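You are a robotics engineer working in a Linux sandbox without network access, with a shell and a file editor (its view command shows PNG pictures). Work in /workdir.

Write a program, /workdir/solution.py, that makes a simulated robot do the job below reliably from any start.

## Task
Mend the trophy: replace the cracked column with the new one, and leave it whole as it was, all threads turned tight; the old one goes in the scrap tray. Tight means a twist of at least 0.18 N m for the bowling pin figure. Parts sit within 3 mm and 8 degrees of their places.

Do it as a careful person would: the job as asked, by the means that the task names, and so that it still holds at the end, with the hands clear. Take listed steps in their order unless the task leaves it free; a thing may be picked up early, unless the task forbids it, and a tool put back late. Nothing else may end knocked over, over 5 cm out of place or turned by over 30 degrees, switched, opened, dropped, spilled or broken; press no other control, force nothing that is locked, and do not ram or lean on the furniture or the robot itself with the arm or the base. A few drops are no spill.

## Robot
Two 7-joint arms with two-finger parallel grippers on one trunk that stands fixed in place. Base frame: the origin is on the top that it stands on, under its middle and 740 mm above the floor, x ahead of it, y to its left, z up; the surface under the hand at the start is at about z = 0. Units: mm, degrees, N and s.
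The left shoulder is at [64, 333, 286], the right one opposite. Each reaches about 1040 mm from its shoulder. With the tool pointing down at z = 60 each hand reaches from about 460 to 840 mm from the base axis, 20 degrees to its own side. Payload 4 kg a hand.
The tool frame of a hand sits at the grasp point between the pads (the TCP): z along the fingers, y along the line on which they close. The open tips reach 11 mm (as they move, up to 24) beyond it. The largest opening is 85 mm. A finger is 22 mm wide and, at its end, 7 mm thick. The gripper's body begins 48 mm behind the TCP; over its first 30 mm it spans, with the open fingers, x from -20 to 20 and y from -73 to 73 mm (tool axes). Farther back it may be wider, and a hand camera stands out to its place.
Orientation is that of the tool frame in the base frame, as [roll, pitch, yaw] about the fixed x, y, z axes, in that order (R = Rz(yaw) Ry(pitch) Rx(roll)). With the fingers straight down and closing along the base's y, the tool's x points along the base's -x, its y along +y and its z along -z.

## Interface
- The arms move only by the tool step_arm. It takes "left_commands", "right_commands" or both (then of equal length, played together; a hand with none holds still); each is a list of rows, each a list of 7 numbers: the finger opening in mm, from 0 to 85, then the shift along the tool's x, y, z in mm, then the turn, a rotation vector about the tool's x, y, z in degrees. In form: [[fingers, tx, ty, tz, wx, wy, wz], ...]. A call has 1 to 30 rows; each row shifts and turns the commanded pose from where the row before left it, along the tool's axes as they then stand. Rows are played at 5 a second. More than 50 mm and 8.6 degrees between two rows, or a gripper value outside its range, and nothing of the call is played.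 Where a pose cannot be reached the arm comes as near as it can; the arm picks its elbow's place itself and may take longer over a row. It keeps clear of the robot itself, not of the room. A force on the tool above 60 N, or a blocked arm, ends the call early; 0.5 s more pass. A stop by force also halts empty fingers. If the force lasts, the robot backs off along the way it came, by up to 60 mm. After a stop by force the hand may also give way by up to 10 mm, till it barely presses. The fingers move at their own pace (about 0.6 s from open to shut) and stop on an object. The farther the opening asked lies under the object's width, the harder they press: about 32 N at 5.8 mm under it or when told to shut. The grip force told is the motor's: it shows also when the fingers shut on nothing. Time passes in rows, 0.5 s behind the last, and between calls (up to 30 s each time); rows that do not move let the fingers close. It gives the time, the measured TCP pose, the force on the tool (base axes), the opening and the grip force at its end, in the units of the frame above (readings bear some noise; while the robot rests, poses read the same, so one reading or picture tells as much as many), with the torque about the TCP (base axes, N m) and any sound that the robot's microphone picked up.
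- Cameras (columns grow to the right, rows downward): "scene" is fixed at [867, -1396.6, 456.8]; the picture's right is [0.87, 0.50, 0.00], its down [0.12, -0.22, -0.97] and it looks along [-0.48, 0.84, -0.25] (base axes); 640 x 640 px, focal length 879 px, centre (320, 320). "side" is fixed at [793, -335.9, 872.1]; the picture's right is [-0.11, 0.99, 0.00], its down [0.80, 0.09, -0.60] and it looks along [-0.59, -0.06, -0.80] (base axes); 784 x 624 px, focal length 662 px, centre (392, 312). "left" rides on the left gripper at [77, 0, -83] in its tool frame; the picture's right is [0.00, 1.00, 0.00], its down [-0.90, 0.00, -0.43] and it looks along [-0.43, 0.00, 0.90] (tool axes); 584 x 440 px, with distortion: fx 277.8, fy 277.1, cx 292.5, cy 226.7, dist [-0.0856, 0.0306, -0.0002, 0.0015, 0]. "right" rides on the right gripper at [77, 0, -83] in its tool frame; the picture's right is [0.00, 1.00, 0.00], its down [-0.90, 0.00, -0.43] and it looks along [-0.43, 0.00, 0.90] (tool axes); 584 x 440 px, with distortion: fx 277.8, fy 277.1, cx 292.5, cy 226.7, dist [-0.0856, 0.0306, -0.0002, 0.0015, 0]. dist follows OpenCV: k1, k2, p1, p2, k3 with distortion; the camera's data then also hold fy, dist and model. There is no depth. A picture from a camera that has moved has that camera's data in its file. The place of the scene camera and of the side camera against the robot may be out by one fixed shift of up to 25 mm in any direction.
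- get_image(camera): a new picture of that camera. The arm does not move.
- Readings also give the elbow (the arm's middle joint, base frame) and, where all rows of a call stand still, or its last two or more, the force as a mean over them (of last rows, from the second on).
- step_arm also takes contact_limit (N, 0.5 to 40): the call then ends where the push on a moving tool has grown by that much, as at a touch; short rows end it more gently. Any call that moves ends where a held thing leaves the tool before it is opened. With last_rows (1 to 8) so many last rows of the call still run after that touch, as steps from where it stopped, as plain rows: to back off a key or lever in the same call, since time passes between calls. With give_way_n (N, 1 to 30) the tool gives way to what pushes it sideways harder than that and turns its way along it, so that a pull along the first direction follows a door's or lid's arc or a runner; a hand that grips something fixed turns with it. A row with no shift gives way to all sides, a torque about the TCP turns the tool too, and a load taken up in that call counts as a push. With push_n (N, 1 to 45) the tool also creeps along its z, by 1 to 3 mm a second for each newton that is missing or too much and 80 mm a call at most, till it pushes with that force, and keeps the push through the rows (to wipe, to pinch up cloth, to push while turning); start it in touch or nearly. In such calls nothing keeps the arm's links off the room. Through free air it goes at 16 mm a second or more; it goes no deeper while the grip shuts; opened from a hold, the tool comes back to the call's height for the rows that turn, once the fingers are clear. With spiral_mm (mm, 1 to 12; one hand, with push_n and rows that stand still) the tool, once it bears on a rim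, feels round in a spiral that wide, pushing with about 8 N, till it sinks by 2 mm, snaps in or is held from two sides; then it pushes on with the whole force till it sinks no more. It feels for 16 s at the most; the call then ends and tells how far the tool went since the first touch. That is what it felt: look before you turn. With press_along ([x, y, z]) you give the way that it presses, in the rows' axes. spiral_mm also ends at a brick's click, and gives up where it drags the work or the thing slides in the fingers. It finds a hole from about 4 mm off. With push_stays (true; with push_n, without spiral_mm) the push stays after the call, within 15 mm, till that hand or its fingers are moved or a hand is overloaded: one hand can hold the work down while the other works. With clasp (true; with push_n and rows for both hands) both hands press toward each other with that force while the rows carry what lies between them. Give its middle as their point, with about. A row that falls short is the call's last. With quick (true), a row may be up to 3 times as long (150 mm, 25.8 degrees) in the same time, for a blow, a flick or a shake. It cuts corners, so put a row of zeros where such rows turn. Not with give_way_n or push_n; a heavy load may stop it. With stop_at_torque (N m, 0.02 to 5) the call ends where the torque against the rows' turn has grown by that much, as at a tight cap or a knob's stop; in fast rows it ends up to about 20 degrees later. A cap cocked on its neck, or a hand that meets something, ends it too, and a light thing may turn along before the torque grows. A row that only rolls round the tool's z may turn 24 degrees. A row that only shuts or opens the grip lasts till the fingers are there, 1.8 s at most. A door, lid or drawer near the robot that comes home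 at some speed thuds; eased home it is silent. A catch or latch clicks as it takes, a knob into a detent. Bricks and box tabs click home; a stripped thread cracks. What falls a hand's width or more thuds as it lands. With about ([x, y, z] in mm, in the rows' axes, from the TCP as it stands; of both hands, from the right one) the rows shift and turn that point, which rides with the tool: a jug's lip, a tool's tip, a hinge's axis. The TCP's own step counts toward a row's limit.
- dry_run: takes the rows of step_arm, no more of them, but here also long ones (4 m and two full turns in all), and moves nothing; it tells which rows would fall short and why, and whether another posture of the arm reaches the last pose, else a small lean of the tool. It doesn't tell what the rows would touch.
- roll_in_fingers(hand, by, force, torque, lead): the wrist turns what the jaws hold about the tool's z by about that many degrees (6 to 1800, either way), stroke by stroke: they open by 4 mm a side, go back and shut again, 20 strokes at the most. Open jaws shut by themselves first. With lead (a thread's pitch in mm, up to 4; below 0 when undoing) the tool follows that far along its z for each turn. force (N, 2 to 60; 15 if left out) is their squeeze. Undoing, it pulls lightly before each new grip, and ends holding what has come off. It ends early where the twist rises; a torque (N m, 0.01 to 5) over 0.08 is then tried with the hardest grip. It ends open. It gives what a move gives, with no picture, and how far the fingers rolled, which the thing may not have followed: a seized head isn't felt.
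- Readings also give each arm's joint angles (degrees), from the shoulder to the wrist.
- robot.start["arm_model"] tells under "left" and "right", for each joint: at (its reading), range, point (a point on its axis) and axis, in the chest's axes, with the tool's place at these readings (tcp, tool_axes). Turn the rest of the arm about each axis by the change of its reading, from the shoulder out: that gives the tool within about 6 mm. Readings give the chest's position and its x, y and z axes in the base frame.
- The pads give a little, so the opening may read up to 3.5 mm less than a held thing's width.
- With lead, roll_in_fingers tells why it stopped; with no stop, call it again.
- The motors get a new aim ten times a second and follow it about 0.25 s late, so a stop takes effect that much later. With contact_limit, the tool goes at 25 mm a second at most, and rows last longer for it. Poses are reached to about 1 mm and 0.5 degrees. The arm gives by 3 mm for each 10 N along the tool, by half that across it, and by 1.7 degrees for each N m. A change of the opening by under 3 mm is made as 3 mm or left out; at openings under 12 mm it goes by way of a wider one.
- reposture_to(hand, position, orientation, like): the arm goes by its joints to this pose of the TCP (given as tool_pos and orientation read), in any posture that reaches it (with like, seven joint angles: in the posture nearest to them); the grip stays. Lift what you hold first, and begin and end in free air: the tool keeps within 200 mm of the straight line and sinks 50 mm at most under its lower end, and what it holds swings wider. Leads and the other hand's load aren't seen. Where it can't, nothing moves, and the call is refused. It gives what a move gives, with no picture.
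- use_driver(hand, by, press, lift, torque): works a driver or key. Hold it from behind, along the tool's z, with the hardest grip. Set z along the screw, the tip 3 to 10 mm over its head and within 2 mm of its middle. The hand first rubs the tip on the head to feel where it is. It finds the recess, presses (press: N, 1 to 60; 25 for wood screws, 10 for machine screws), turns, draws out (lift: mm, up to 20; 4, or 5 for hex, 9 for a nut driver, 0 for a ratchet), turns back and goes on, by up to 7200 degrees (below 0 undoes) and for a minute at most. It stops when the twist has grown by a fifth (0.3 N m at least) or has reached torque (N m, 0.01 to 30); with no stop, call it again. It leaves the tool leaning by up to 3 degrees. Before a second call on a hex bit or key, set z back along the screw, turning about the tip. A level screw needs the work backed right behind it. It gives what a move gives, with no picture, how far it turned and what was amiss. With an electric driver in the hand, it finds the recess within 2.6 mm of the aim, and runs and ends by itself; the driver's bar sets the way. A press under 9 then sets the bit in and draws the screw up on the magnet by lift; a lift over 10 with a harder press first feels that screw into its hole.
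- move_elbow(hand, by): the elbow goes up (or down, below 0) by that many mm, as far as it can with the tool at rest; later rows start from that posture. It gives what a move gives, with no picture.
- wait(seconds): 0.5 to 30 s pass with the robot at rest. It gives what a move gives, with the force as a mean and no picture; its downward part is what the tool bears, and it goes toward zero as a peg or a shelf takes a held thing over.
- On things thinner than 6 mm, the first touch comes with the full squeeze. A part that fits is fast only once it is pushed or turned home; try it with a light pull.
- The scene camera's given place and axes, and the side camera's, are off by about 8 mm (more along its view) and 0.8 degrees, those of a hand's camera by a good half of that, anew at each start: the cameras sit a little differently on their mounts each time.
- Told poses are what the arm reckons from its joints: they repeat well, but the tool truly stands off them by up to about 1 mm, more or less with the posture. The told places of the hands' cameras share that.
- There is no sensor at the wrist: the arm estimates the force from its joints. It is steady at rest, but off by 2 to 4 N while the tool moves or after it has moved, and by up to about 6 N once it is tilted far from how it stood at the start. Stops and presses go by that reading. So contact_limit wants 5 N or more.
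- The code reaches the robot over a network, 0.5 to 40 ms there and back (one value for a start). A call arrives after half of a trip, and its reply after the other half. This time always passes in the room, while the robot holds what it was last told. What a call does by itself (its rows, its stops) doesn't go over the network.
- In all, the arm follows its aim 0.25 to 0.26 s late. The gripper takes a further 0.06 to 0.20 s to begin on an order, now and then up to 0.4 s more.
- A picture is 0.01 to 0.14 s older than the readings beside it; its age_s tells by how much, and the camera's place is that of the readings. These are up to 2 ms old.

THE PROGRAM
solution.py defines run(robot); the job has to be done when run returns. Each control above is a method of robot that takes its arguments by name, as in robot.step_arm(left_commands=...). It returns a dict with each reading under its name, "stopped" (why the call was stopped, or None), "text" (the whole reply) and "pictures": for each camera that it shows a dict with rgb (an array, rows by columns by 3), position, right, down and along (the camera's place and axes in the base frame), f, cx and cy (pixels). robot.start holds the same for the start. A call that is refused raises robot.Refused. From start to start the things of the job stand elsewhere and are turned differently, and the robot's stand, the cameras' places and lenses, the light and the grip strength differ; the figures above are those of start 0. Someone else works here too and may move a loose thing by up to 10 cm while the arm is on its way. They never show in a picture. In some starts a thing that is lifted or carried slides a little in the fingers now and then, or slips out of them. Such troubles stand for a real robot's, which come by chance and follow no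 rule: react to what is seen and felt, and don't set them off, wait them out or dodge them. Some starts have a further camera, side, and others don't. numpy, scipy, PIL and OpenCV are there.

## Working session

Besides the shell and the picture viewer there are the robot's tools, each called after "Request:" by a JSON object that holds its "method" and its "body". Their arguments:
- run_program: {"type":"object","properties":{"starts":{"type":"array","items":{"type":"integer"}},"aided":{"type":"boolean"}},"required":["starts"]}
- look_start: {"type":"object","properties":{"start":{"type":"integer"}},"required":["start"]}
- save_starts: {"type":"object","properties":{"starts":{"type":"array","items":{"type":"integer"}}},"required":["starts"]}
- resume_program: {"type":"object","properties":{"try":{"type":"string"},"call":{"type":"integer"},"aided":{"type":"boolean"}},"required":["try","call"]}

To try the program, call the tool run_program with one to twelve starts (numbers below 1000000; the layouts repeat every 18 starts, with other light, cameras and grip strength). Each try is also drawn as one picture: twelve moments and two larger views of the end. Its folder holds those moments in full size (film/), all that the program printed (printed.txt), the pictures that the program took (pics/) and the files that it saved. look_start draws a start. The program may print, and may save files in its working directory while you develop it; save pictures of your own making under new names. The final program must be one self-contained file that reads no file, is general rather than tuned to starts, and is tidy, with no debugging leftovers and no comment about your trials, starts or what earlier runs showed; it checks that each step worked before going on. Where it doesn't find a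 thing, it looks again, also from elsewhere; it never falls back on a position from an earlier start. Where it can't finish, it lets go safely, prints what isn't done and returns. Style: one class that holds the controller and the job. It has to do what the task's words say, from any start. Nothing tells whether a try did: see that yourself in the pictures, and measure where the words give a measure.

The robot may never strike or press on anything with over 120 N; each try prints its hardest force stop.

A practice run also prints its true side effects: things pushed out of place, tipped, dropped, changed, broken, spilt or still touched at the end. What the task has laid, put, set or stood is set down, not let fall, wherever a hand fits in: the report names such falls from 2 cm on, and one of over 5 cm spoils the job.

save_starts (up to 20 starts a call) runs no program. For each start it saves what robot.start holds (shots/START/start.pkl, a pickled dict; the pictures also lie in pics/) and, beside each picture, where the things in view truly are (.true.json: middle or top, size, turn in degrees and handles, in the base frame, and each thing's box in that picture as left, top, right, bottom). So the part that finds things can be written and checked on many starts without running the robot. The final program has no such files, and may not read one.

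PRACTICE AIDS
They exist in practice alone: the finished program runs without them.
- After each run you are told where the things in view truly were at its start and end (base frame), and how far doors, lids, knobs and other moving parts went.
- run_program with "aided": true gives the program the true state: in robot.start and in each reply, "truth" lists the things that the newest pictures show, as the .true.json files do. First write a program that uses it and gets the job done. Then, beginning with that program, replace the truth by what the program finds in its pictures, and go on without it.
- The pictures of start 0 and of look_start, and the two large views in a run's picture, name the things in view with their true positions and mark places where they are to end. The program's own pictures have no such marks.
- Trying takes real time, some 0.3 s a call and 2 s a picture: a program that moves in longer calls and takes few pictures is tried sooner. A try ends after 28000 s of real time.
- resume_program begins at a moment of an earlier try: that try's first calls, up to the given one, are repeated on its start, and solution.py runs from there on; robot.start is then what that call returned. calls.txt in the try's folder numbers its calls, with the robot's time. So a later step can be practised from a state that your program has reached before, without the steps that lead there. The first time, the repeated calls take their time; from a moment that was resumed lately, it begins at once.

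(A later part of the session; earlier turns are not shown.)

Request:
{"method": "run_program", "body": {"starts": [202,203,204,205,206,207,220,227,229,235,240,243]}}

```text
start 202: the program ran to its end; ended at 736 s after 418 calls; force stops 0; side effects: none; picture: runs/027_start202/film.png
truly, at the start (base frame, mm): trophy base middle [198.0, -332.0, 86.0], turned 102.0 degrees; column ring middle [198.0, -332.0, 38.0], turned 102.0 degrees; column middle [28.0, -108.0, 38.0], turned 168.0 degrees; marble tier middle [198.0, -332.0, 125.0], turned 102.0 degrees; trophy riser middle [198.0, -332.0, 147.0], turned 102.0 degrees; bowling pin figure middle [198.0, -332.0, 207.0], turned 102.0 degrees; cracked column middle [198.0, -332.0, 79.0], turned 102.0 degrees; scrap tray top [130.0, 90.0, 4.0], turned 90.0 degrees
truly, at the end (base frame, mm): trophy base middle [198.0, -332.0, 86.0], turned 102.0 degrees; column ring middle [198.0, -333.0, 38.0], turned 101.0 degrees; column middle [198.0, -332.0, 79.0], turned -123.0 degrees; marble tier middle [198.0, -332.0, 125.0], turned 102.0 degrees; trophy riser middle [199.0, -332.0, 147.0], turned 101.0 degrees; bowling pin figure middle [198.0, -332.0, 207.0], turned 168.0 degrees; cracked column middle [129.0, 92.0, 42.0], turned -180.0 degrees; scrap tray top [130.0, 90.0, 4.0], turned 90.0 degrees; scrap tray middle [130.0, 90.0, 18.0], turned 90.0 degrees
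Trying again: the tier has been moved.
The trophy is mended.

start 203: the program ran to its end; ended at 744 s after 410 calls; force stops 0; side effects: none; picture: runs/027_start203/film.png
truly, at the start (base frame, mm): trophy base middle [185.0, -232.0, 86.0], turned -2.0 degrees; column ring middle [185.0, -232.0, 38.0], turned -2.0 degrees; column middle [378.0, -344.0, 38.0], turned -81.0 degrees; marble tier middle [185.0, -232.0, 125.0], turned -2.0 degrees; trophy riser middle [185.0, -232.0, 147.0], turned -2.0 degrees; bowling pin figure middle [185.0, -232.0, 207.0], turned -2.0 degrees; cracked column middle [185.0, -232.0, 79.0], turned -2.0 degrees; scrap tray top [467.0, -580.0, 4.0], turned -45.0 degrees; trophy leaflet middle [382.0, -126.0, 133.0], turned -43.0 degrees; scrap tray middle [467.0, -580.0, 18.0], turned -45.0 degrees
truly, at the end (base frame, mm): trophy base middle [185.0, -232.0, 86.0], turned -2.0 degrees; column ring middle [185.0, -232.0, 38.0], turned -2.0 degrees; column middle [185.0, -231.0, 79.0], turned -85.0 degrees; marble tier middle [185.0, -232.0, 125.0], turned -2.0 degrees; trophy riser middle [185.0, -231.0, 147.0], turned 0.0 degrees; bowling pin figure middle [185.0, -232.0, 207.0], turned -69.0 degrees; cracked column middle [469.0, -580.0, 42.0], turned -74.0 degrees; scrap tray top [467.0, -580.0, 4.0], turned -45.0 degrees; trophy leaflet middle [382.0, -126.0, 133.0], turned -43.0 degrees
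Trying again: the riser has been moved.
The trophy is mended.

start 204: the program ran to its end; ended at 695 s after 382 calls; force stops 0; side effects: none; picture: runs/027_start204/film.png
truly, at the start (base frame, mm): trophy base middle [194.0, -59.0, 86.0], turned 175.0 degrees; column ring middle [194.0, -59.0, 38.0], turned 175.0 degrees; column middle [155.0, -179.0, 38.0], turned 67.0 degrees; marble tier middle [194.0, -59.0, 125.0], turned 175.0 degrees; trophy riser middle [194.0, -59.0, 147.0], turned 175.0 degrees; bowling pin figure middle [194.0, -59.0, 207.0], turned 175.0 degrees; cracked column middle [194.0, -59.0, 79.0], turned 175.0 degrees; scrap tray top [130.0, 190.0, 4.0], turned 90.0 degrees
truly, at the end (base frame, mm): trophy base middle [200.0, -64.0, 86.0], turned -178.0 degrees; column ring middle [200.0, -64.0, 38.0], turned -179.0 degrees; column middle [199.0, -64.0, 79.0], turned 68.0 degrees; marble tier middle [199.0, -64.0, 125.0], turned -179.0 degrees; trophy riser middle [200.0, -64.0, 147.0], turned -180.0 degrees; bowling pin figure middle [200.0, -64.0, 207.0], turned -146.0 degrees; cracked column middle [131.0, 188.0, 42.0], turned 165.0 degrees; scrap tray top [130.0, 190.0, 4.0], turned 90.0 degrees
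The trophy is mended.

start 205: the program ran to its end; ended at 705 s after 375 calls; force stops 0; side effects: none; picture: runs/027_start205/film.png
truly, at the start (base frame, mm): trophy base middle [179.0, 210.0, 86.0], turned -148.0 degrees; column ring middle [179.0, 210.0, 38.0], turned -148.0 degrees; column middle [29.0, 96.0, 38.0], turned -3.0 degrees; marble tier middle [179.0, 210.0, 125.0], turned -148.0 degrees; trophy riser middle [179.0, 210.0, 147.0], turned -148.0 degrees; bowling pin figure middle [179.0, 210.0, 207.0], turned -148.0 degrees; cracked column middle [179.0, 210.0, 79.0], turned -148.0 degrees; scrap tray top [120.0, -190.0, 4.0], turned -90.0 degrees; trophy leaflet middle [499.0, 185.0, 133.0], turned -106.0 degrees
truly, at the end (base frame, mm): trophy base middle [180.0, 209.0, 86.0], turned -148.0 degrees; column ring middle [180.0, 209.0, 38.0], turned -148.0 degrees; column middle [180.0, 209.0, 79.0], turned -47.0 degrees; marble tier middle [180.0, 210.0, 125.0], turned -149.0 degrees; trophy riser middle [180.0, 209.0, 147.0], turned -149.0 degrees; bowling pin figure middle [180.0, 209.0, 207.0], turned -107.0 degrees; cracked column middle [121.0, -191.0, 42.0], turned -119.0 degrees; scrap tray top [120.0, -190.0, 4.0], turned -90.0 degrees; scrap tray middle [120.0, -190.0, 18.0], turned -90.0 degrees; trophy leaflet middle [499.0, 185.0, 133.0], turned -106.0 degrees
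The trophy is mended.

start 206: the program ran to its end; ended at 739 s after 404 calls; force stops 0; side effects: none; picture: runs/027_start206/film.png
truly, at the start (base frame, mm): trophy base middle [186.0, 169.0, 86.0], turned -104.0 degrees; column ring middle [186.0, 169.0, 38.0], turned -104.0 degrees; column middle [25.0, 163.0, 38.0], turned -174.0 degrees; marble tier middle [186.0, 169.0, 125.0], turned -104.0 degrees; trophy riser middle [186.0, 169.0, 147.0], turned -104.0 degrees; bowling pin figure middle [186.0, 169.0, 207.0], turned -104.0 degrees; cracked column middle [186.0, 169.0, 79.0], turned -104.0 degrees; scrap tray top [70.0, -190.0, 4.0], turned -90.0 degrees; trophy leaflet middle [415.0, 282.0, 133.0], turned -99.0 degrees
truly, at the end (base frame, mm): trophy base middle [188.0, 160.0, 86.0], turned -110.0 degrees; column ring middle [188.0, 161.0, 38.0], turned -110.0 degrees; column middle [189.0, 160.0, 79.0], turned 159.0 degrees; marble tier middle [189.0, 160.0, 125.0], turned -111.0 degrees; trophy riser middle [189.0, 160.0, 147.0], turned -110.0 degrees; bowling pin figure middle [188.0, 160.0, 207.0], turned -99.0 degrees; cracked column middle [71.0, -189.0, 42.0], turned -46.0 degrees; scrap tray top [70.0, -190.0, 4.0], turned -90.0 degrees; trophy leaflet middle [415.0, 282.0, 133.0], turned -99.0 degrees; scrap tray middle [70.0, -190.0, 18.0], turned -90.0 degrees
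The trophy is mended.

start 207: the program ran to its end; ended at 687 s after 391 calls; force stops 0; side effects: none; picture: runs/027_start207/film.png
truly, at the start (base frame, mm): trophy base middle [124.0, 194.0, 86.0], turned -80.0 degrees; column ring middle [124.0, 194.0, 38.0], turned -80.0 degrees; column middle [145.0, -6.0, 38.0], turned 46.0 degrees; marble tier middle [124.0, 194.0, 125.0], turned -80.0 degrees; trophy riser middle [124.0, 194.0, 147.0], turned -80.0 degrees; bowling pin figure middle [124.0, 194.0, 207.0], turned -80.0 degrees; cracked column middle [124.0, 194.0, 79.0], turned -80.0 degrees; scrap tray top [120.0, -140.0, 4.0], turned -90.0 degrees; trophy leaflet middle [427.0, 268.0, 133.0], turned -79.0 degrees; scrap tray middle [120.0, -140.0, 18.0], turned -90.0 degrees
truly, at the end (base frame, mm): trophy base middle [125.0, 196.0, 86.0], turned -82.0 degrees; column ring middle [125.0, 196.0, 38.0], turned -82.0 degrees; column middle [125.0, 196.0, 79.0], turned 53.0 degrees; marble tier middle [126.0, 196.0, 125.0], turned -82.0 degrees; trophy riser middle [126.0, 195.0, 147.0], turned -82.0 degrees; bowling pin figure middle [125.0, 196.0, 207.0], turned -61.0 degrees; cracked column middle [121.0, -141.0, 42.0], turned -74.0 degrees; scrap tray top [120.0, -140.0, 4.0], turned -90.0 degrees; trophy leaflet middle [427.0, 268.0, 133.0], turned -79.0 degrees
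The trophy is mended.

start 220: the program ran to its end; ended at 700 s after 386 calls; force stops 0; side effects: none; picture: runs/027_start220/film.png
truly, at the start (base frame, mm): trophy base middle [198.0, -332.0, 86.0], turned 102.0 degrees; column ring middle [198.0, -332.0, 38.0], turned 102.0 degrees; column middle [28.0, -108.0, 38.0], turned 168.0 degrees; marble tier middle [198.0, -332.0, 125.0], turned 102.0 degrees; trophy riser middle [198.0, -332.0, 147.0], turned 102.0 degrees; bowling pin figure middle [198.0, -332.0, 207.0], turned 102.0 degrees; cracked column middle [198.0, -332.0, 79.0], turned 102.0 degrees; scrap tray top [130.0, 90.0, 4.0], turned 90.0 degrees
truly, at the end (base frame, mm): trophy base middle [200.0, -334.0, 86.0], turned 102.0 degrees; column ring middle [200.0, -333.0, 38.0], turned 102.0 degrees; column middle [200.0, -334.0, 79.0], turned -116.0 degrees; marble tier middle [200.0, -334.0, 125.0], turned 100.0 degrees; trophy riser middle [200.0, -333.0, 147.0], turned 94.0 degrees; bowling pin figure middle [200.0, -334.0, 207.0], turned 123.0 degrees; cracked column middle [131.0, 91.0, 42.0], turned 180.0 degrees; scrap tray top [130.0, 90.0, 4.0], turned 90.0 degrees; scrap tray middle [130.0, 90.0, 18.0], turned 90.0 degrees
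Trying again: the tier has been moved.
The trophy is mended.

start 227: the program ran to its end; ended at 721 s after 388 calls; force stops 0; side effects: none; picture: runs/027_start227/film.png
truly, at the start (base frame, mm): trophy base middle [211.0, -182.0, 86.0], turned -88.0 degrees; column ring middle [211.0, -182.0, 38.0], turned -88.0 degrees; column middle [2.0, -149.0, 38.0], turned -93.0 degrees; marble tier middle [211.0, -182.0, 125.0], turned -88.0 degrees; trophy riser middle [211.0, -182.0, 147.0], turned -88.0 degrees; bowling pin figure middle [211.0, -182.0, 207.0], turned -88.0 degrees; cracked column middle [211.0, -182.0, 79.0], turned -88.0 degrees; scrap tray top [325.0, -438.0, 4.0], turned -45.0 degrees; scrap tray middle [325.0, -438.0, 18.0], turned -45.0 degrees; trophy leaflet middle [258.0, 81.0, 133.0], turned -41.0 degrees
truly, at the end (base frame, mm): trophy base middle [210.0, -183.0, 86.0], turned -88.0 degrees; column ring middle [210.0, -183.0, 38.0], turned -89.0 degrees; column middle [210.0, -183.0, 79.0], turned -89.0 degrees; marble tier middle [210.0, -183.0, 125.0], turned -89.0 degrees; trophy riser middle [209.0, -184.0, 147.0], turned -88.0 degrees; bowling pin figure middle [210.0, -183.0, 207.0], turned -46.0 degrees; cracked column middle [326.0, -439.0, 42.0], turned -165.0 degrees; scrap tray top [325.0, -438.0, 4.0], turned -45.0 degrees; trophy leaflet middle [258.0, 81.0, 133.0], turned -41.0 degrees
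The trophy is mended.

start 229: the program ran to its end; ended at 699 s after 383 calls; force stops 0; side effects: none; picture: runs/027_start229/film.png
truly, at the start (base frame, mm): trophy base middle [205.0, 183.0, 86.0], turned -99.0 degrees; column ring middle [205.0, 183.0, 38.0], turned -99.0 degrees; column middle [-4.0, 135.0, 38.0], turned -157.0 degrees; marble tier middle [205.0, 183.0, 125.0], turned -99.0 degrees; trophy riser middle [205.0, 183.0, 147.0], turned -99.0 degrees; bowling pin figure middle [205.0, 183.0, 207.0], turned -99.0 degrees; cracked column middle [205.0, 183.0, 79.0], turned -99.0 degrees; scrap tray top [159.0, -44.0, 4.0], turned -59.0 degrees; trophy leaflet middle [449.0, 217.0, 133.0], turned -109.0 degrees
truly, at the end (base frame, mm): trophy base middle [206.0, 179.0, 86.0], turned -100.0 degrees; column ring middle [206.0, 180.0, 38.0], turned -100.0 degrees; column middle [206.0, 180.0, 79.0], turned 177.0 degrees; marble tier middle [206.0, 180.0, 125.0], turned -100.0 degrees; trophy riser middle [207.0, 180.0, 147.0], turned -100.0 degrees; bowling pin figure middle [206.0, 179.0, 207.0], turned -92.0 degrees; cracked column middle [158.0, -43.0, 42.0], turned -44.0 degrees; scrap tray top [159.0, -44.0, 4.0], turned -59.0 degrees; scrap tray middle [159.0, -44.0, 18.0], turned -59.0 degrees; trophy leaflet middle [449.0, 217.0, 133.0], turned -109.0 degrees
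The trophy is mended.

start 235: the program ran to its end; ended at 756 s after 388 calls; force stops 0; side effects: none; picture: runs/027_start235/film.png
truly, at the start (base frame, mm): trophy base middle [199.0, -241.0, 86.0], turned -59.0 degrees; column ring middle [199.0, -241.0, 38.0], turned -59.0 degrees; column middle [293.0, -404.0, 38.0], turned 107.0 degrees; marble tier middle [199.0, -241.0, 125.0], turned -59.0 degrees; trophy riser middle [199.0, -241.0, 147.0], turned -59.0 degrees; bowling pin figure middle [199.0, -241.0, 207.0], turned -59.0 degrees; cracked column middle [199.0, -241.0, 79.0], turned -59.0 degrees; scrap tray top [396.0, -509.0, 4.0], turned -45.0 degrees; trophy leaflet middle [430.0, -141.0, 133.0], turned -37.0 degrees; scrap tray middle [396.0, -509.0, 18.0], turned -45.0 degrees
truly, at the end (base frame, mm): trophy base middle [198.0, -240.0, 86.0], turned -60.0 degrees; column ring middle [198.0, -240.0, 38.0], turned -60.0 degrees; column middle [198.0, -239.0, 79.0], turned 133.0 degrees; marble tier middle [198.0, -240.0, 125.0], turned -60.0 degrees; trophy riser middle [198.0, -240.0, 147.0], turned -60.0 degrees; bowling pin figure middle [198.0, -240.0, 207.0], turned -91.0 degrees; cracked column middle [398.0, -509.0, 42.0], turned -120.0 degrees; scrap tray top [396.0, -509.0, 4.0], turned -45.0 degrees; trophy leaflet middle [430.0, -141.0, 133.0], turned -37.0 degrees
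Trying again: the left hand finds no free way.
The trophy is mended.

start 240: the program ran to its end; ended at 715 s after 399 calls; force stops 0; side effects: none; picture: runs/027_start240/film.png
truly, at the start (base frame, mm): trophy base middle [194.0, -59.0, 86.0], turned 175.0 degrees; column ring middle [194.0, -59.0, 38.0], turned 175.0 degrees; column middle [155.0, -179.0, 38.0], turned 67.0 degrees; marble tier middle [194.0, -59.0, 125.0], turned 175.0 degrees; trophy riser middle [194.0, -59.0, 147.0], turned 175.0 degrees; bowling pin figure middle [194.0, -59.0, 207.0], turned 175.0 degrees; cracked column middle [194.0, -59.0, 79.0], turned 175.0 degrees; scrap tray top [130.0, 190.0, 4.0], turned 90.0 degrees
truly, at the end (base frame, mm): trophy base middle [193.0, -62.0, 86.0], turned 177.0 degrees; column ring middle [194.0, -62.0, 38.0], turned 177.0 degrees; column middle [193.0, -62.0, 79.0], turned 61.0 degrees; marble tier middle [193.0, -62.0, 125.0], turned 177.0 degrees; trophy riser middle [194.0, -63.0, 147.0], turned 177.0 degrees; bowling pin figure middle [193.0, -62.0, 207.0], turned -148.0 degrees; cracked column middle [131.0, 189.0, 42.0], turned -135.0 degrees; scrap tray top [130.0, 190.0, 4.0], turned 90.0 degrees
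The trophy is mended.

start 243: the program ran to its end; ended at 667 s after 381 calls; force stops 0; side effects: none; picture: runs/027_start243/film.png
truly, at the start (base frame, mm): trophy base middle [124.0, 194.0, 86.0], turned -80.0 degrees; column ring middle [124.0, 194.0, 38.0], turned -80.0 degrees; column middle [145.0, -6.0, 38.0], turned 46.0 degrees; marble tier middle [124.0, 194.0, 125.0], turned -80.0 degrees; trophy riser middle [124.0, 194.0, 147.0], turned -80.0 degrees; bowling pin figure middle [124.0, 194.0, 207.0], turned -80.0 degrees; cracked column middle [124.0, 194.0, 79.0], turned -80.0 degrees; scrap tray top [120.0, -140.0, 4.0], turned -90.0 degrees; trophy leaflet middle [427.0, 268.0, 133.0], turned -79.0 degrees
truly, at the end (base frame, mm): trophy base middle [125.0, 193.0, 86.0], turned -82.0 degrees; column ring middle [125.0, 192.0, 38.0], turned -82.0 degrees; column middle [125.0, 192.0, 79.0], turned 52.0 degrees; marble tier middle [125.0, 192.0, 125.0], turned -82.0 degrees; trophy riser middle [125.0, 192.0, 147.0], turned -82.0 degrees; bowling pin figure middle [125.0, 193.0, 207.0], turned -36.0 degrees; cracked column middle [121.0, -140.0, 42.0], turned -75.0 degrees; scrap tray top [120.0, -140.0, 4.0], turned -90.0 degrees; trophy leaflet middle [427.0, 268.0, 133.0], turned -79.0 degrees
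The trophy is mended.
```

```bash
cd /workdir; cp solution.py final_027.txt; ls runs/027_start204 runs/027_start204/film; tail -14 runs/027_start204/calls.txt | cut -c1-330; cat tight.py | head -40
```

```text
runs/027_start204:
calls.txt
film
film.png
pics
printed.txt
solution.py

runs/027_start204/film:
00_0s.png
01_49s.png
02_72s.png
03_100s.png
04_131s.png
05_168s.png
06_234s.png
07_298s.png
08_376s.png
09_464s.png
10_574s.png
11_695s.png
369 678.0 s step_arm
370 679.1 s step_arm
371 680.6 s step_arm
372 681.9 s step_arm
373 682.8 s step_arm
374 682.8 s get_image
375 684.2 s step_arm
376 685.3 s step_arm
377 686.9 s step_arm
378 687.8 s step_arm
379 688.5 s step_arm
380 689.9 s step_arm
381 689.9 s get_image
382 695.1 s step_arm
"""true angle of the figure against the base during screwing, against measured twist"""
import sys,glob,pickle,re,numpy as np
wrap=lambda a:(a+180)%360-180
def series(run):
    V=[]
    for f in sorted(glob.glob(run+'/v*.pkl')):
        d=pickle.load(open(f,'rb')); t={x['name']:x for x in d['truth'] or []}
        if 'trophy base' in t and 'bowling pin figure' in t: V.append((d['call'],t['bowling pin figure']['yaw']-t['trophy base']['yaw'],t['bowling pin figure']['centre'][2],d['more']['turns_out'],d['where']))
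    return V
from strokes import table
for run in sorted(sum((glob.glob(f'runs/{p}*') for p in sys.argv[1:]),[])):
    T=[s for s in table(run) if s['turn']<0]; V=series(run)
    if not T: continue
    v0=[v for v in V if v[0]<T[0]['call']]
    y0=v0[-1][1]; cum=0; out=[]
    for s in T:
        cum+=s['turn']; v=[v for v in V if v[0]>s['call']][0]
        cum=cum+wrap(v[1]-y0-cum) if abs(s['turn'])>20 else prev+wrap(v[1]-y0-prev)
        prev=cum; out.append((round(-cum-2160),round(s['Mz'],2)))
    g=np.median([float(m[1]) for m in re.finditer(r'gap 2[56]\.\d (\S+)',open(run+'/log.txt').read())])
    print(run[-2:],'grip',g,'z',v[2],' '.join(f'{a}:{m}' for a,m in out if a>-45))
```

```bash
cd /workdir; diff <(sed -n '/def over_figure/,/the job$/p' final_023.txt) <(sed -n '/def over_figure/,/the job$/p' solution.py) && echo "screwing code same as in 023"; for s in 204 206; do echo "== $s"; awk '$1>=235{printf "%s:%s%s ", $1, int($2), ($4=="step_arm"?"":"-"substr($4,1,3))}' runs/027_start$s/calls.txt; echo; done; python3 - <<'E'
from PIL import Image
import glob
fs=[sorted(glob.glob(f'runs/027_start{s}/film/*.png'))[-1] for s in (202,203,204,205,206,207,220,227,229,235,240,243)]
ims=[Image.open(f).convert('RGB').resize((400,400)) for f in fs]
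M=Image.new('RGB',(1600,1200))
for i,m in enumerate(ims): M.paste(m,(i%4*400,i//4*400))
M.save('v/ends027.png')
E
```

```text
screwing code same as in 023
== 204
235:434 236:434-get 237:436 238:438 239:440 240:441-dry 241:448 242:449 243:449-get 244:449-get 245:451 246:452 247:454 248:464 249:465 250:466 251:466-get 252:467-dry 253:470 254:471 255:471-dry 256:473 257:473-get 258:476 259:477-get 260:478 261:480 262:483 263:483-dry 264:486 265:486-get 266:486-get 267:489 268:490 269:493 270:493 271:496 272:497 273:499 274:500 275:501 276:501-get 277:503 278:503-dry 279:506 280:506-get 281:510 282:510-get 283:512 284:513 285:517 286:517-dry 287:523 288:523-get 289:523-get 290:524 291:528 292:530 293:532 294:532 295:534 296:534-get 297:535 298:535-dry 299:537 300:537-get 301:538 302:542 303:542-get 304:544 305:544 306:544-get 307:547 308:552 309:553 310:558 311:558-get 312:559 313:560 314:565 315:566 316:571 317:571-get 318:572 319:573 320:580 321:582 322:586 323:586-get 324:588 325:589 326:593 327:595 328:599 329:599-get 330:601 331:606 332:608 333:612 334:612-get 335:614 336:615 337:620 338:621 339:626 340:626-get 341:628 342:632 343:634 344:638 345:638-get 346:640 347:641 348:646 349:647 350:652 351:652-get 352:654 353:659 354:660 355:663 356:663-get 357:664 358:666 359:667 360:668 361:669 362:669-get 363:671 364:672 365:674 366:675 367:676 368:676-get 369:678 370:679 371:680 372:681 373:682 374:682-get 375:684 376:685 377:686 378:687 379:688 380:689 381:689-get 382:695 
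== 206
235:424 236:427 237:427-dry 238:431 239:431-get 240:431-get 241:434 242:435 243:438 244:438 245:441 246:442 247:445 248:446 249:447 250:447-get 251:449-dry 252:455 253:456 254:456-dry 255:458 256:458-get 257:459 258:462 259:462-get 260:463 261:465 262:468 263:468-dry 264:471 265:471-get 266:472-get 267:474 268:476 269:478 270:479 271:481 272:482 273:484 274:485 275:487 276:487-get 277:487-dry 278:491 279:492 280:493-dry 281:500 282:503 283:503-get 284:508 285:508-get 286:510 287:511 288:515 289:515-dry 290:518 291:518-get 292:518-get 293:519 294:523 295:525 296:543 297:545 298:546 299:546-get 300:547 301:547-dry 302:550 303:550-get 304:555 305:555-get 306:557 307:557-get 308:558 309:559 310:565 311:566 312:571 313:571-get 314:572 315:574 316:581 317:582 318:584 319:584-get 320:586 321:587 322:589 323:590 324:593 325:593-get 326:595 327:596 328:601 329:603 330:607 331:607-get 332:609 333:610 334:616 335:617 336:622 337:622-get 338:624 339:630 340:631 341:636 342:636-get 343:637 344:638 345:643 346:645 347:649 348:649-get 349:651 350:652 351:659 352:661 353:665 354:665-get 355:667 356:668 357:673 358:675 359:680 360:680-get 361:681 362:682 363:689 364:691 365:694 366:694-get 367:695 368:696 369:698 370:700 371:701 372:701-get 373:702 374:704 375:706 376:707 377:708 378:708-get 379:709 380:711 381:712 382:713 383:714 384:714-get 385:715 386:717 387:718 388:719 389:720 390:720-get 391:721 392:722 393:724 394:726 395:726 396:727-get 397:728 398:729 399:731 400:732 401:732 402:734 403:734-get 404:739 
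```

View /workdir/v/ends027.png

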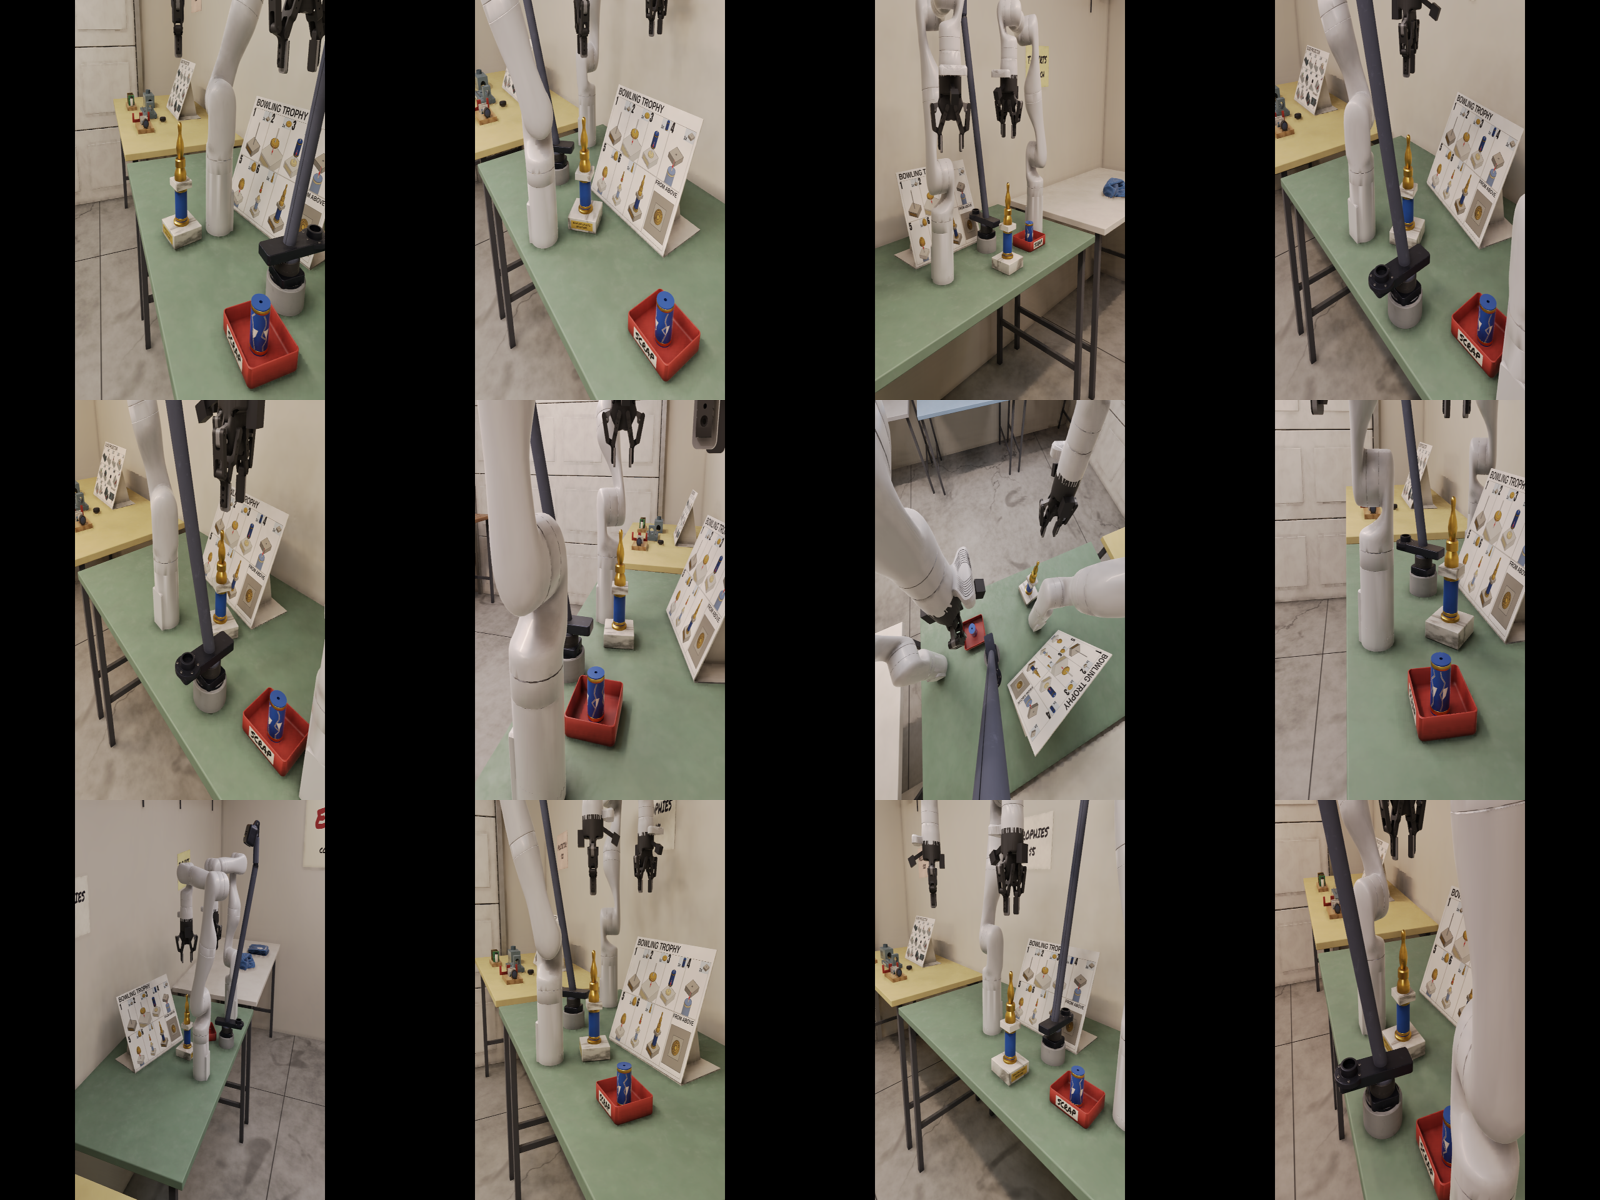

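```bash
cd /workdir; cmp solution.py final_027.txt && cat > solution.py <<'E'
def run(robot):
    print(robot.wait(seconds=0.5)["clock"])
E
```

```text
(no output)
```

Request:
{"method": "resume_program", "body": {"try": "027_start204", "call": 306}}

```text
start 204: the program ran to its end; ended at 546 s after 1 calls; force stops 0; side effects: none; picture: runs/028_start204/film.png
truly, at the start (base frame, mm): trophy base middle [194.0, -59.0, 86.0], turned 175.0 degrees; column ring middle [194.0, -59.0, 38.0], turned 175.0 degrees; column middle [155.0, -179.0, 38.0], turned 67.0 degrees; marble tier middle [194.0, -59.0, 125.0], turned 175.0 degrees; trophy riser middle [194.0, -59.0, 147.0], turned 175.0 degrees; bowling pin figure middle [194.0, -59.0, 207.0], turned 175.0 degrees; cracked column middle [194.0, -59.0, 79.0], turned 175.0 degrees; scrap tray top [130.0, 190.0, 4.0], turned 90.0 degrees
truly, at the end (base frame, mm): trophy base middle [198.0, -62.0, 86.0], turned 179.0 degrees; column ring middle [197.0, -63.0, 38.0], turned 179.0 degrees; column middle [198.0, -63.0, 79.0], turned 67.0 degrees; marble tier middle [198.0, -62.0, 125.0], turned 179.0 degrees; trophy riser middle [198.0, -63.0, 147.0], turned 179.0 degrees; bowling pin figure middle [198.0, -62.0, 213.0], turned -127.0 degrees; cracked column middle [131.0, 188.0, 42.0], turned 165.0 degrees; scrap tray top [130.0, 190.0, 4.0], turned 90.0 degrees; scrap tray middle [130.0, 190.0, 18.0], turned 90.0 degrees; trophy leaflet middle [-190.0, -154.0, 133.0], turned 90.0 degrees
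545.9
```

Request:
{"method": "resume_program", "body": {"try": "027_start206", "call": 307}}

```text
start 206: the program ran to its end; ended at 558 s after 1 calls; force stops 0; side effects: none; picture: runs/029_start206/film.png
truly, at the start (base frame, mm): trophy base middle [186.0, 169.0, 86.0], turned -104.0 degrees; column ring middle [186.0, 169.0, 38.0], turned -104.0 degrees; column middle [25.0, 163.0, 38.0], turned -174.0 degrees; marble tier middle [186.0, 169.0, 125.0], turned -104.0 degrees; trophy riser middle [186.0, 169.0, 147.0], turned -104.0 degrees; bowling pin figure middle [186.0, 169.0, 207.0], turned -104.0 degrees; cracked column middle [186.0, 169.0, 79.0], turned -104.0 degrees; scrap tray top [70.0, -190.0, 4.0], turned -90.0 degrees; trophy leaflet middle [415.0, 282.0, 133.0], turned -99.0 degrees
truly, at the end (base frame, mm): trophy base middle [186.0, 168.0, 86.0], turned -104.0 degrees; column ring middle [186.0, 169.0, 38.0], turned -104.0 degrees; column middle [186.0, 168.0, 79.0], turned 166.0 degrees; marble tier middle [186.0, 169.0, 125.0], turned -104.0 degrees; trophy riser middle [187.0, 168.0, 147.0], turned -104.0 degrees; bowling pin figure middle [186.0, 168.0, 213.0], turned -79.0 degrees; cracked column middle [71.0, -189.0, 42.0], turned -46.0 degrees; scrap tray top [70.0, -190.0, 4.0], turned -90.0 degrees; trophy leaflet middle [415.0, 282.0, 133.0], turned -99.0 degrees; scrap tray middle [70.0, -190.0, 18.0], turned -90.0 degrees
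558.3
```

```bash
cd /workdir; cp final_027.txt solution.py; cmp solution.py runs/027_start204/solution.py && echo restored
```

```text
restored
```

```bash
cd /workdir; cmp solution.py runs/027_start243/solution.py && python3 -c "import solution; print(solution.run, len(open('solution.py').readlines()), 'lines')"; cat runs/027_start*/printed.txt | sort | uniq -c
```

```text
<function run at 0x7f986c2c5d00> 1472 lines
     12 The trophy is mended.
      1 Trying again: the left hand finds no free way.
      1 Trying again: the riser has been moved.
      2 Trying again: the tier has been moved.
```

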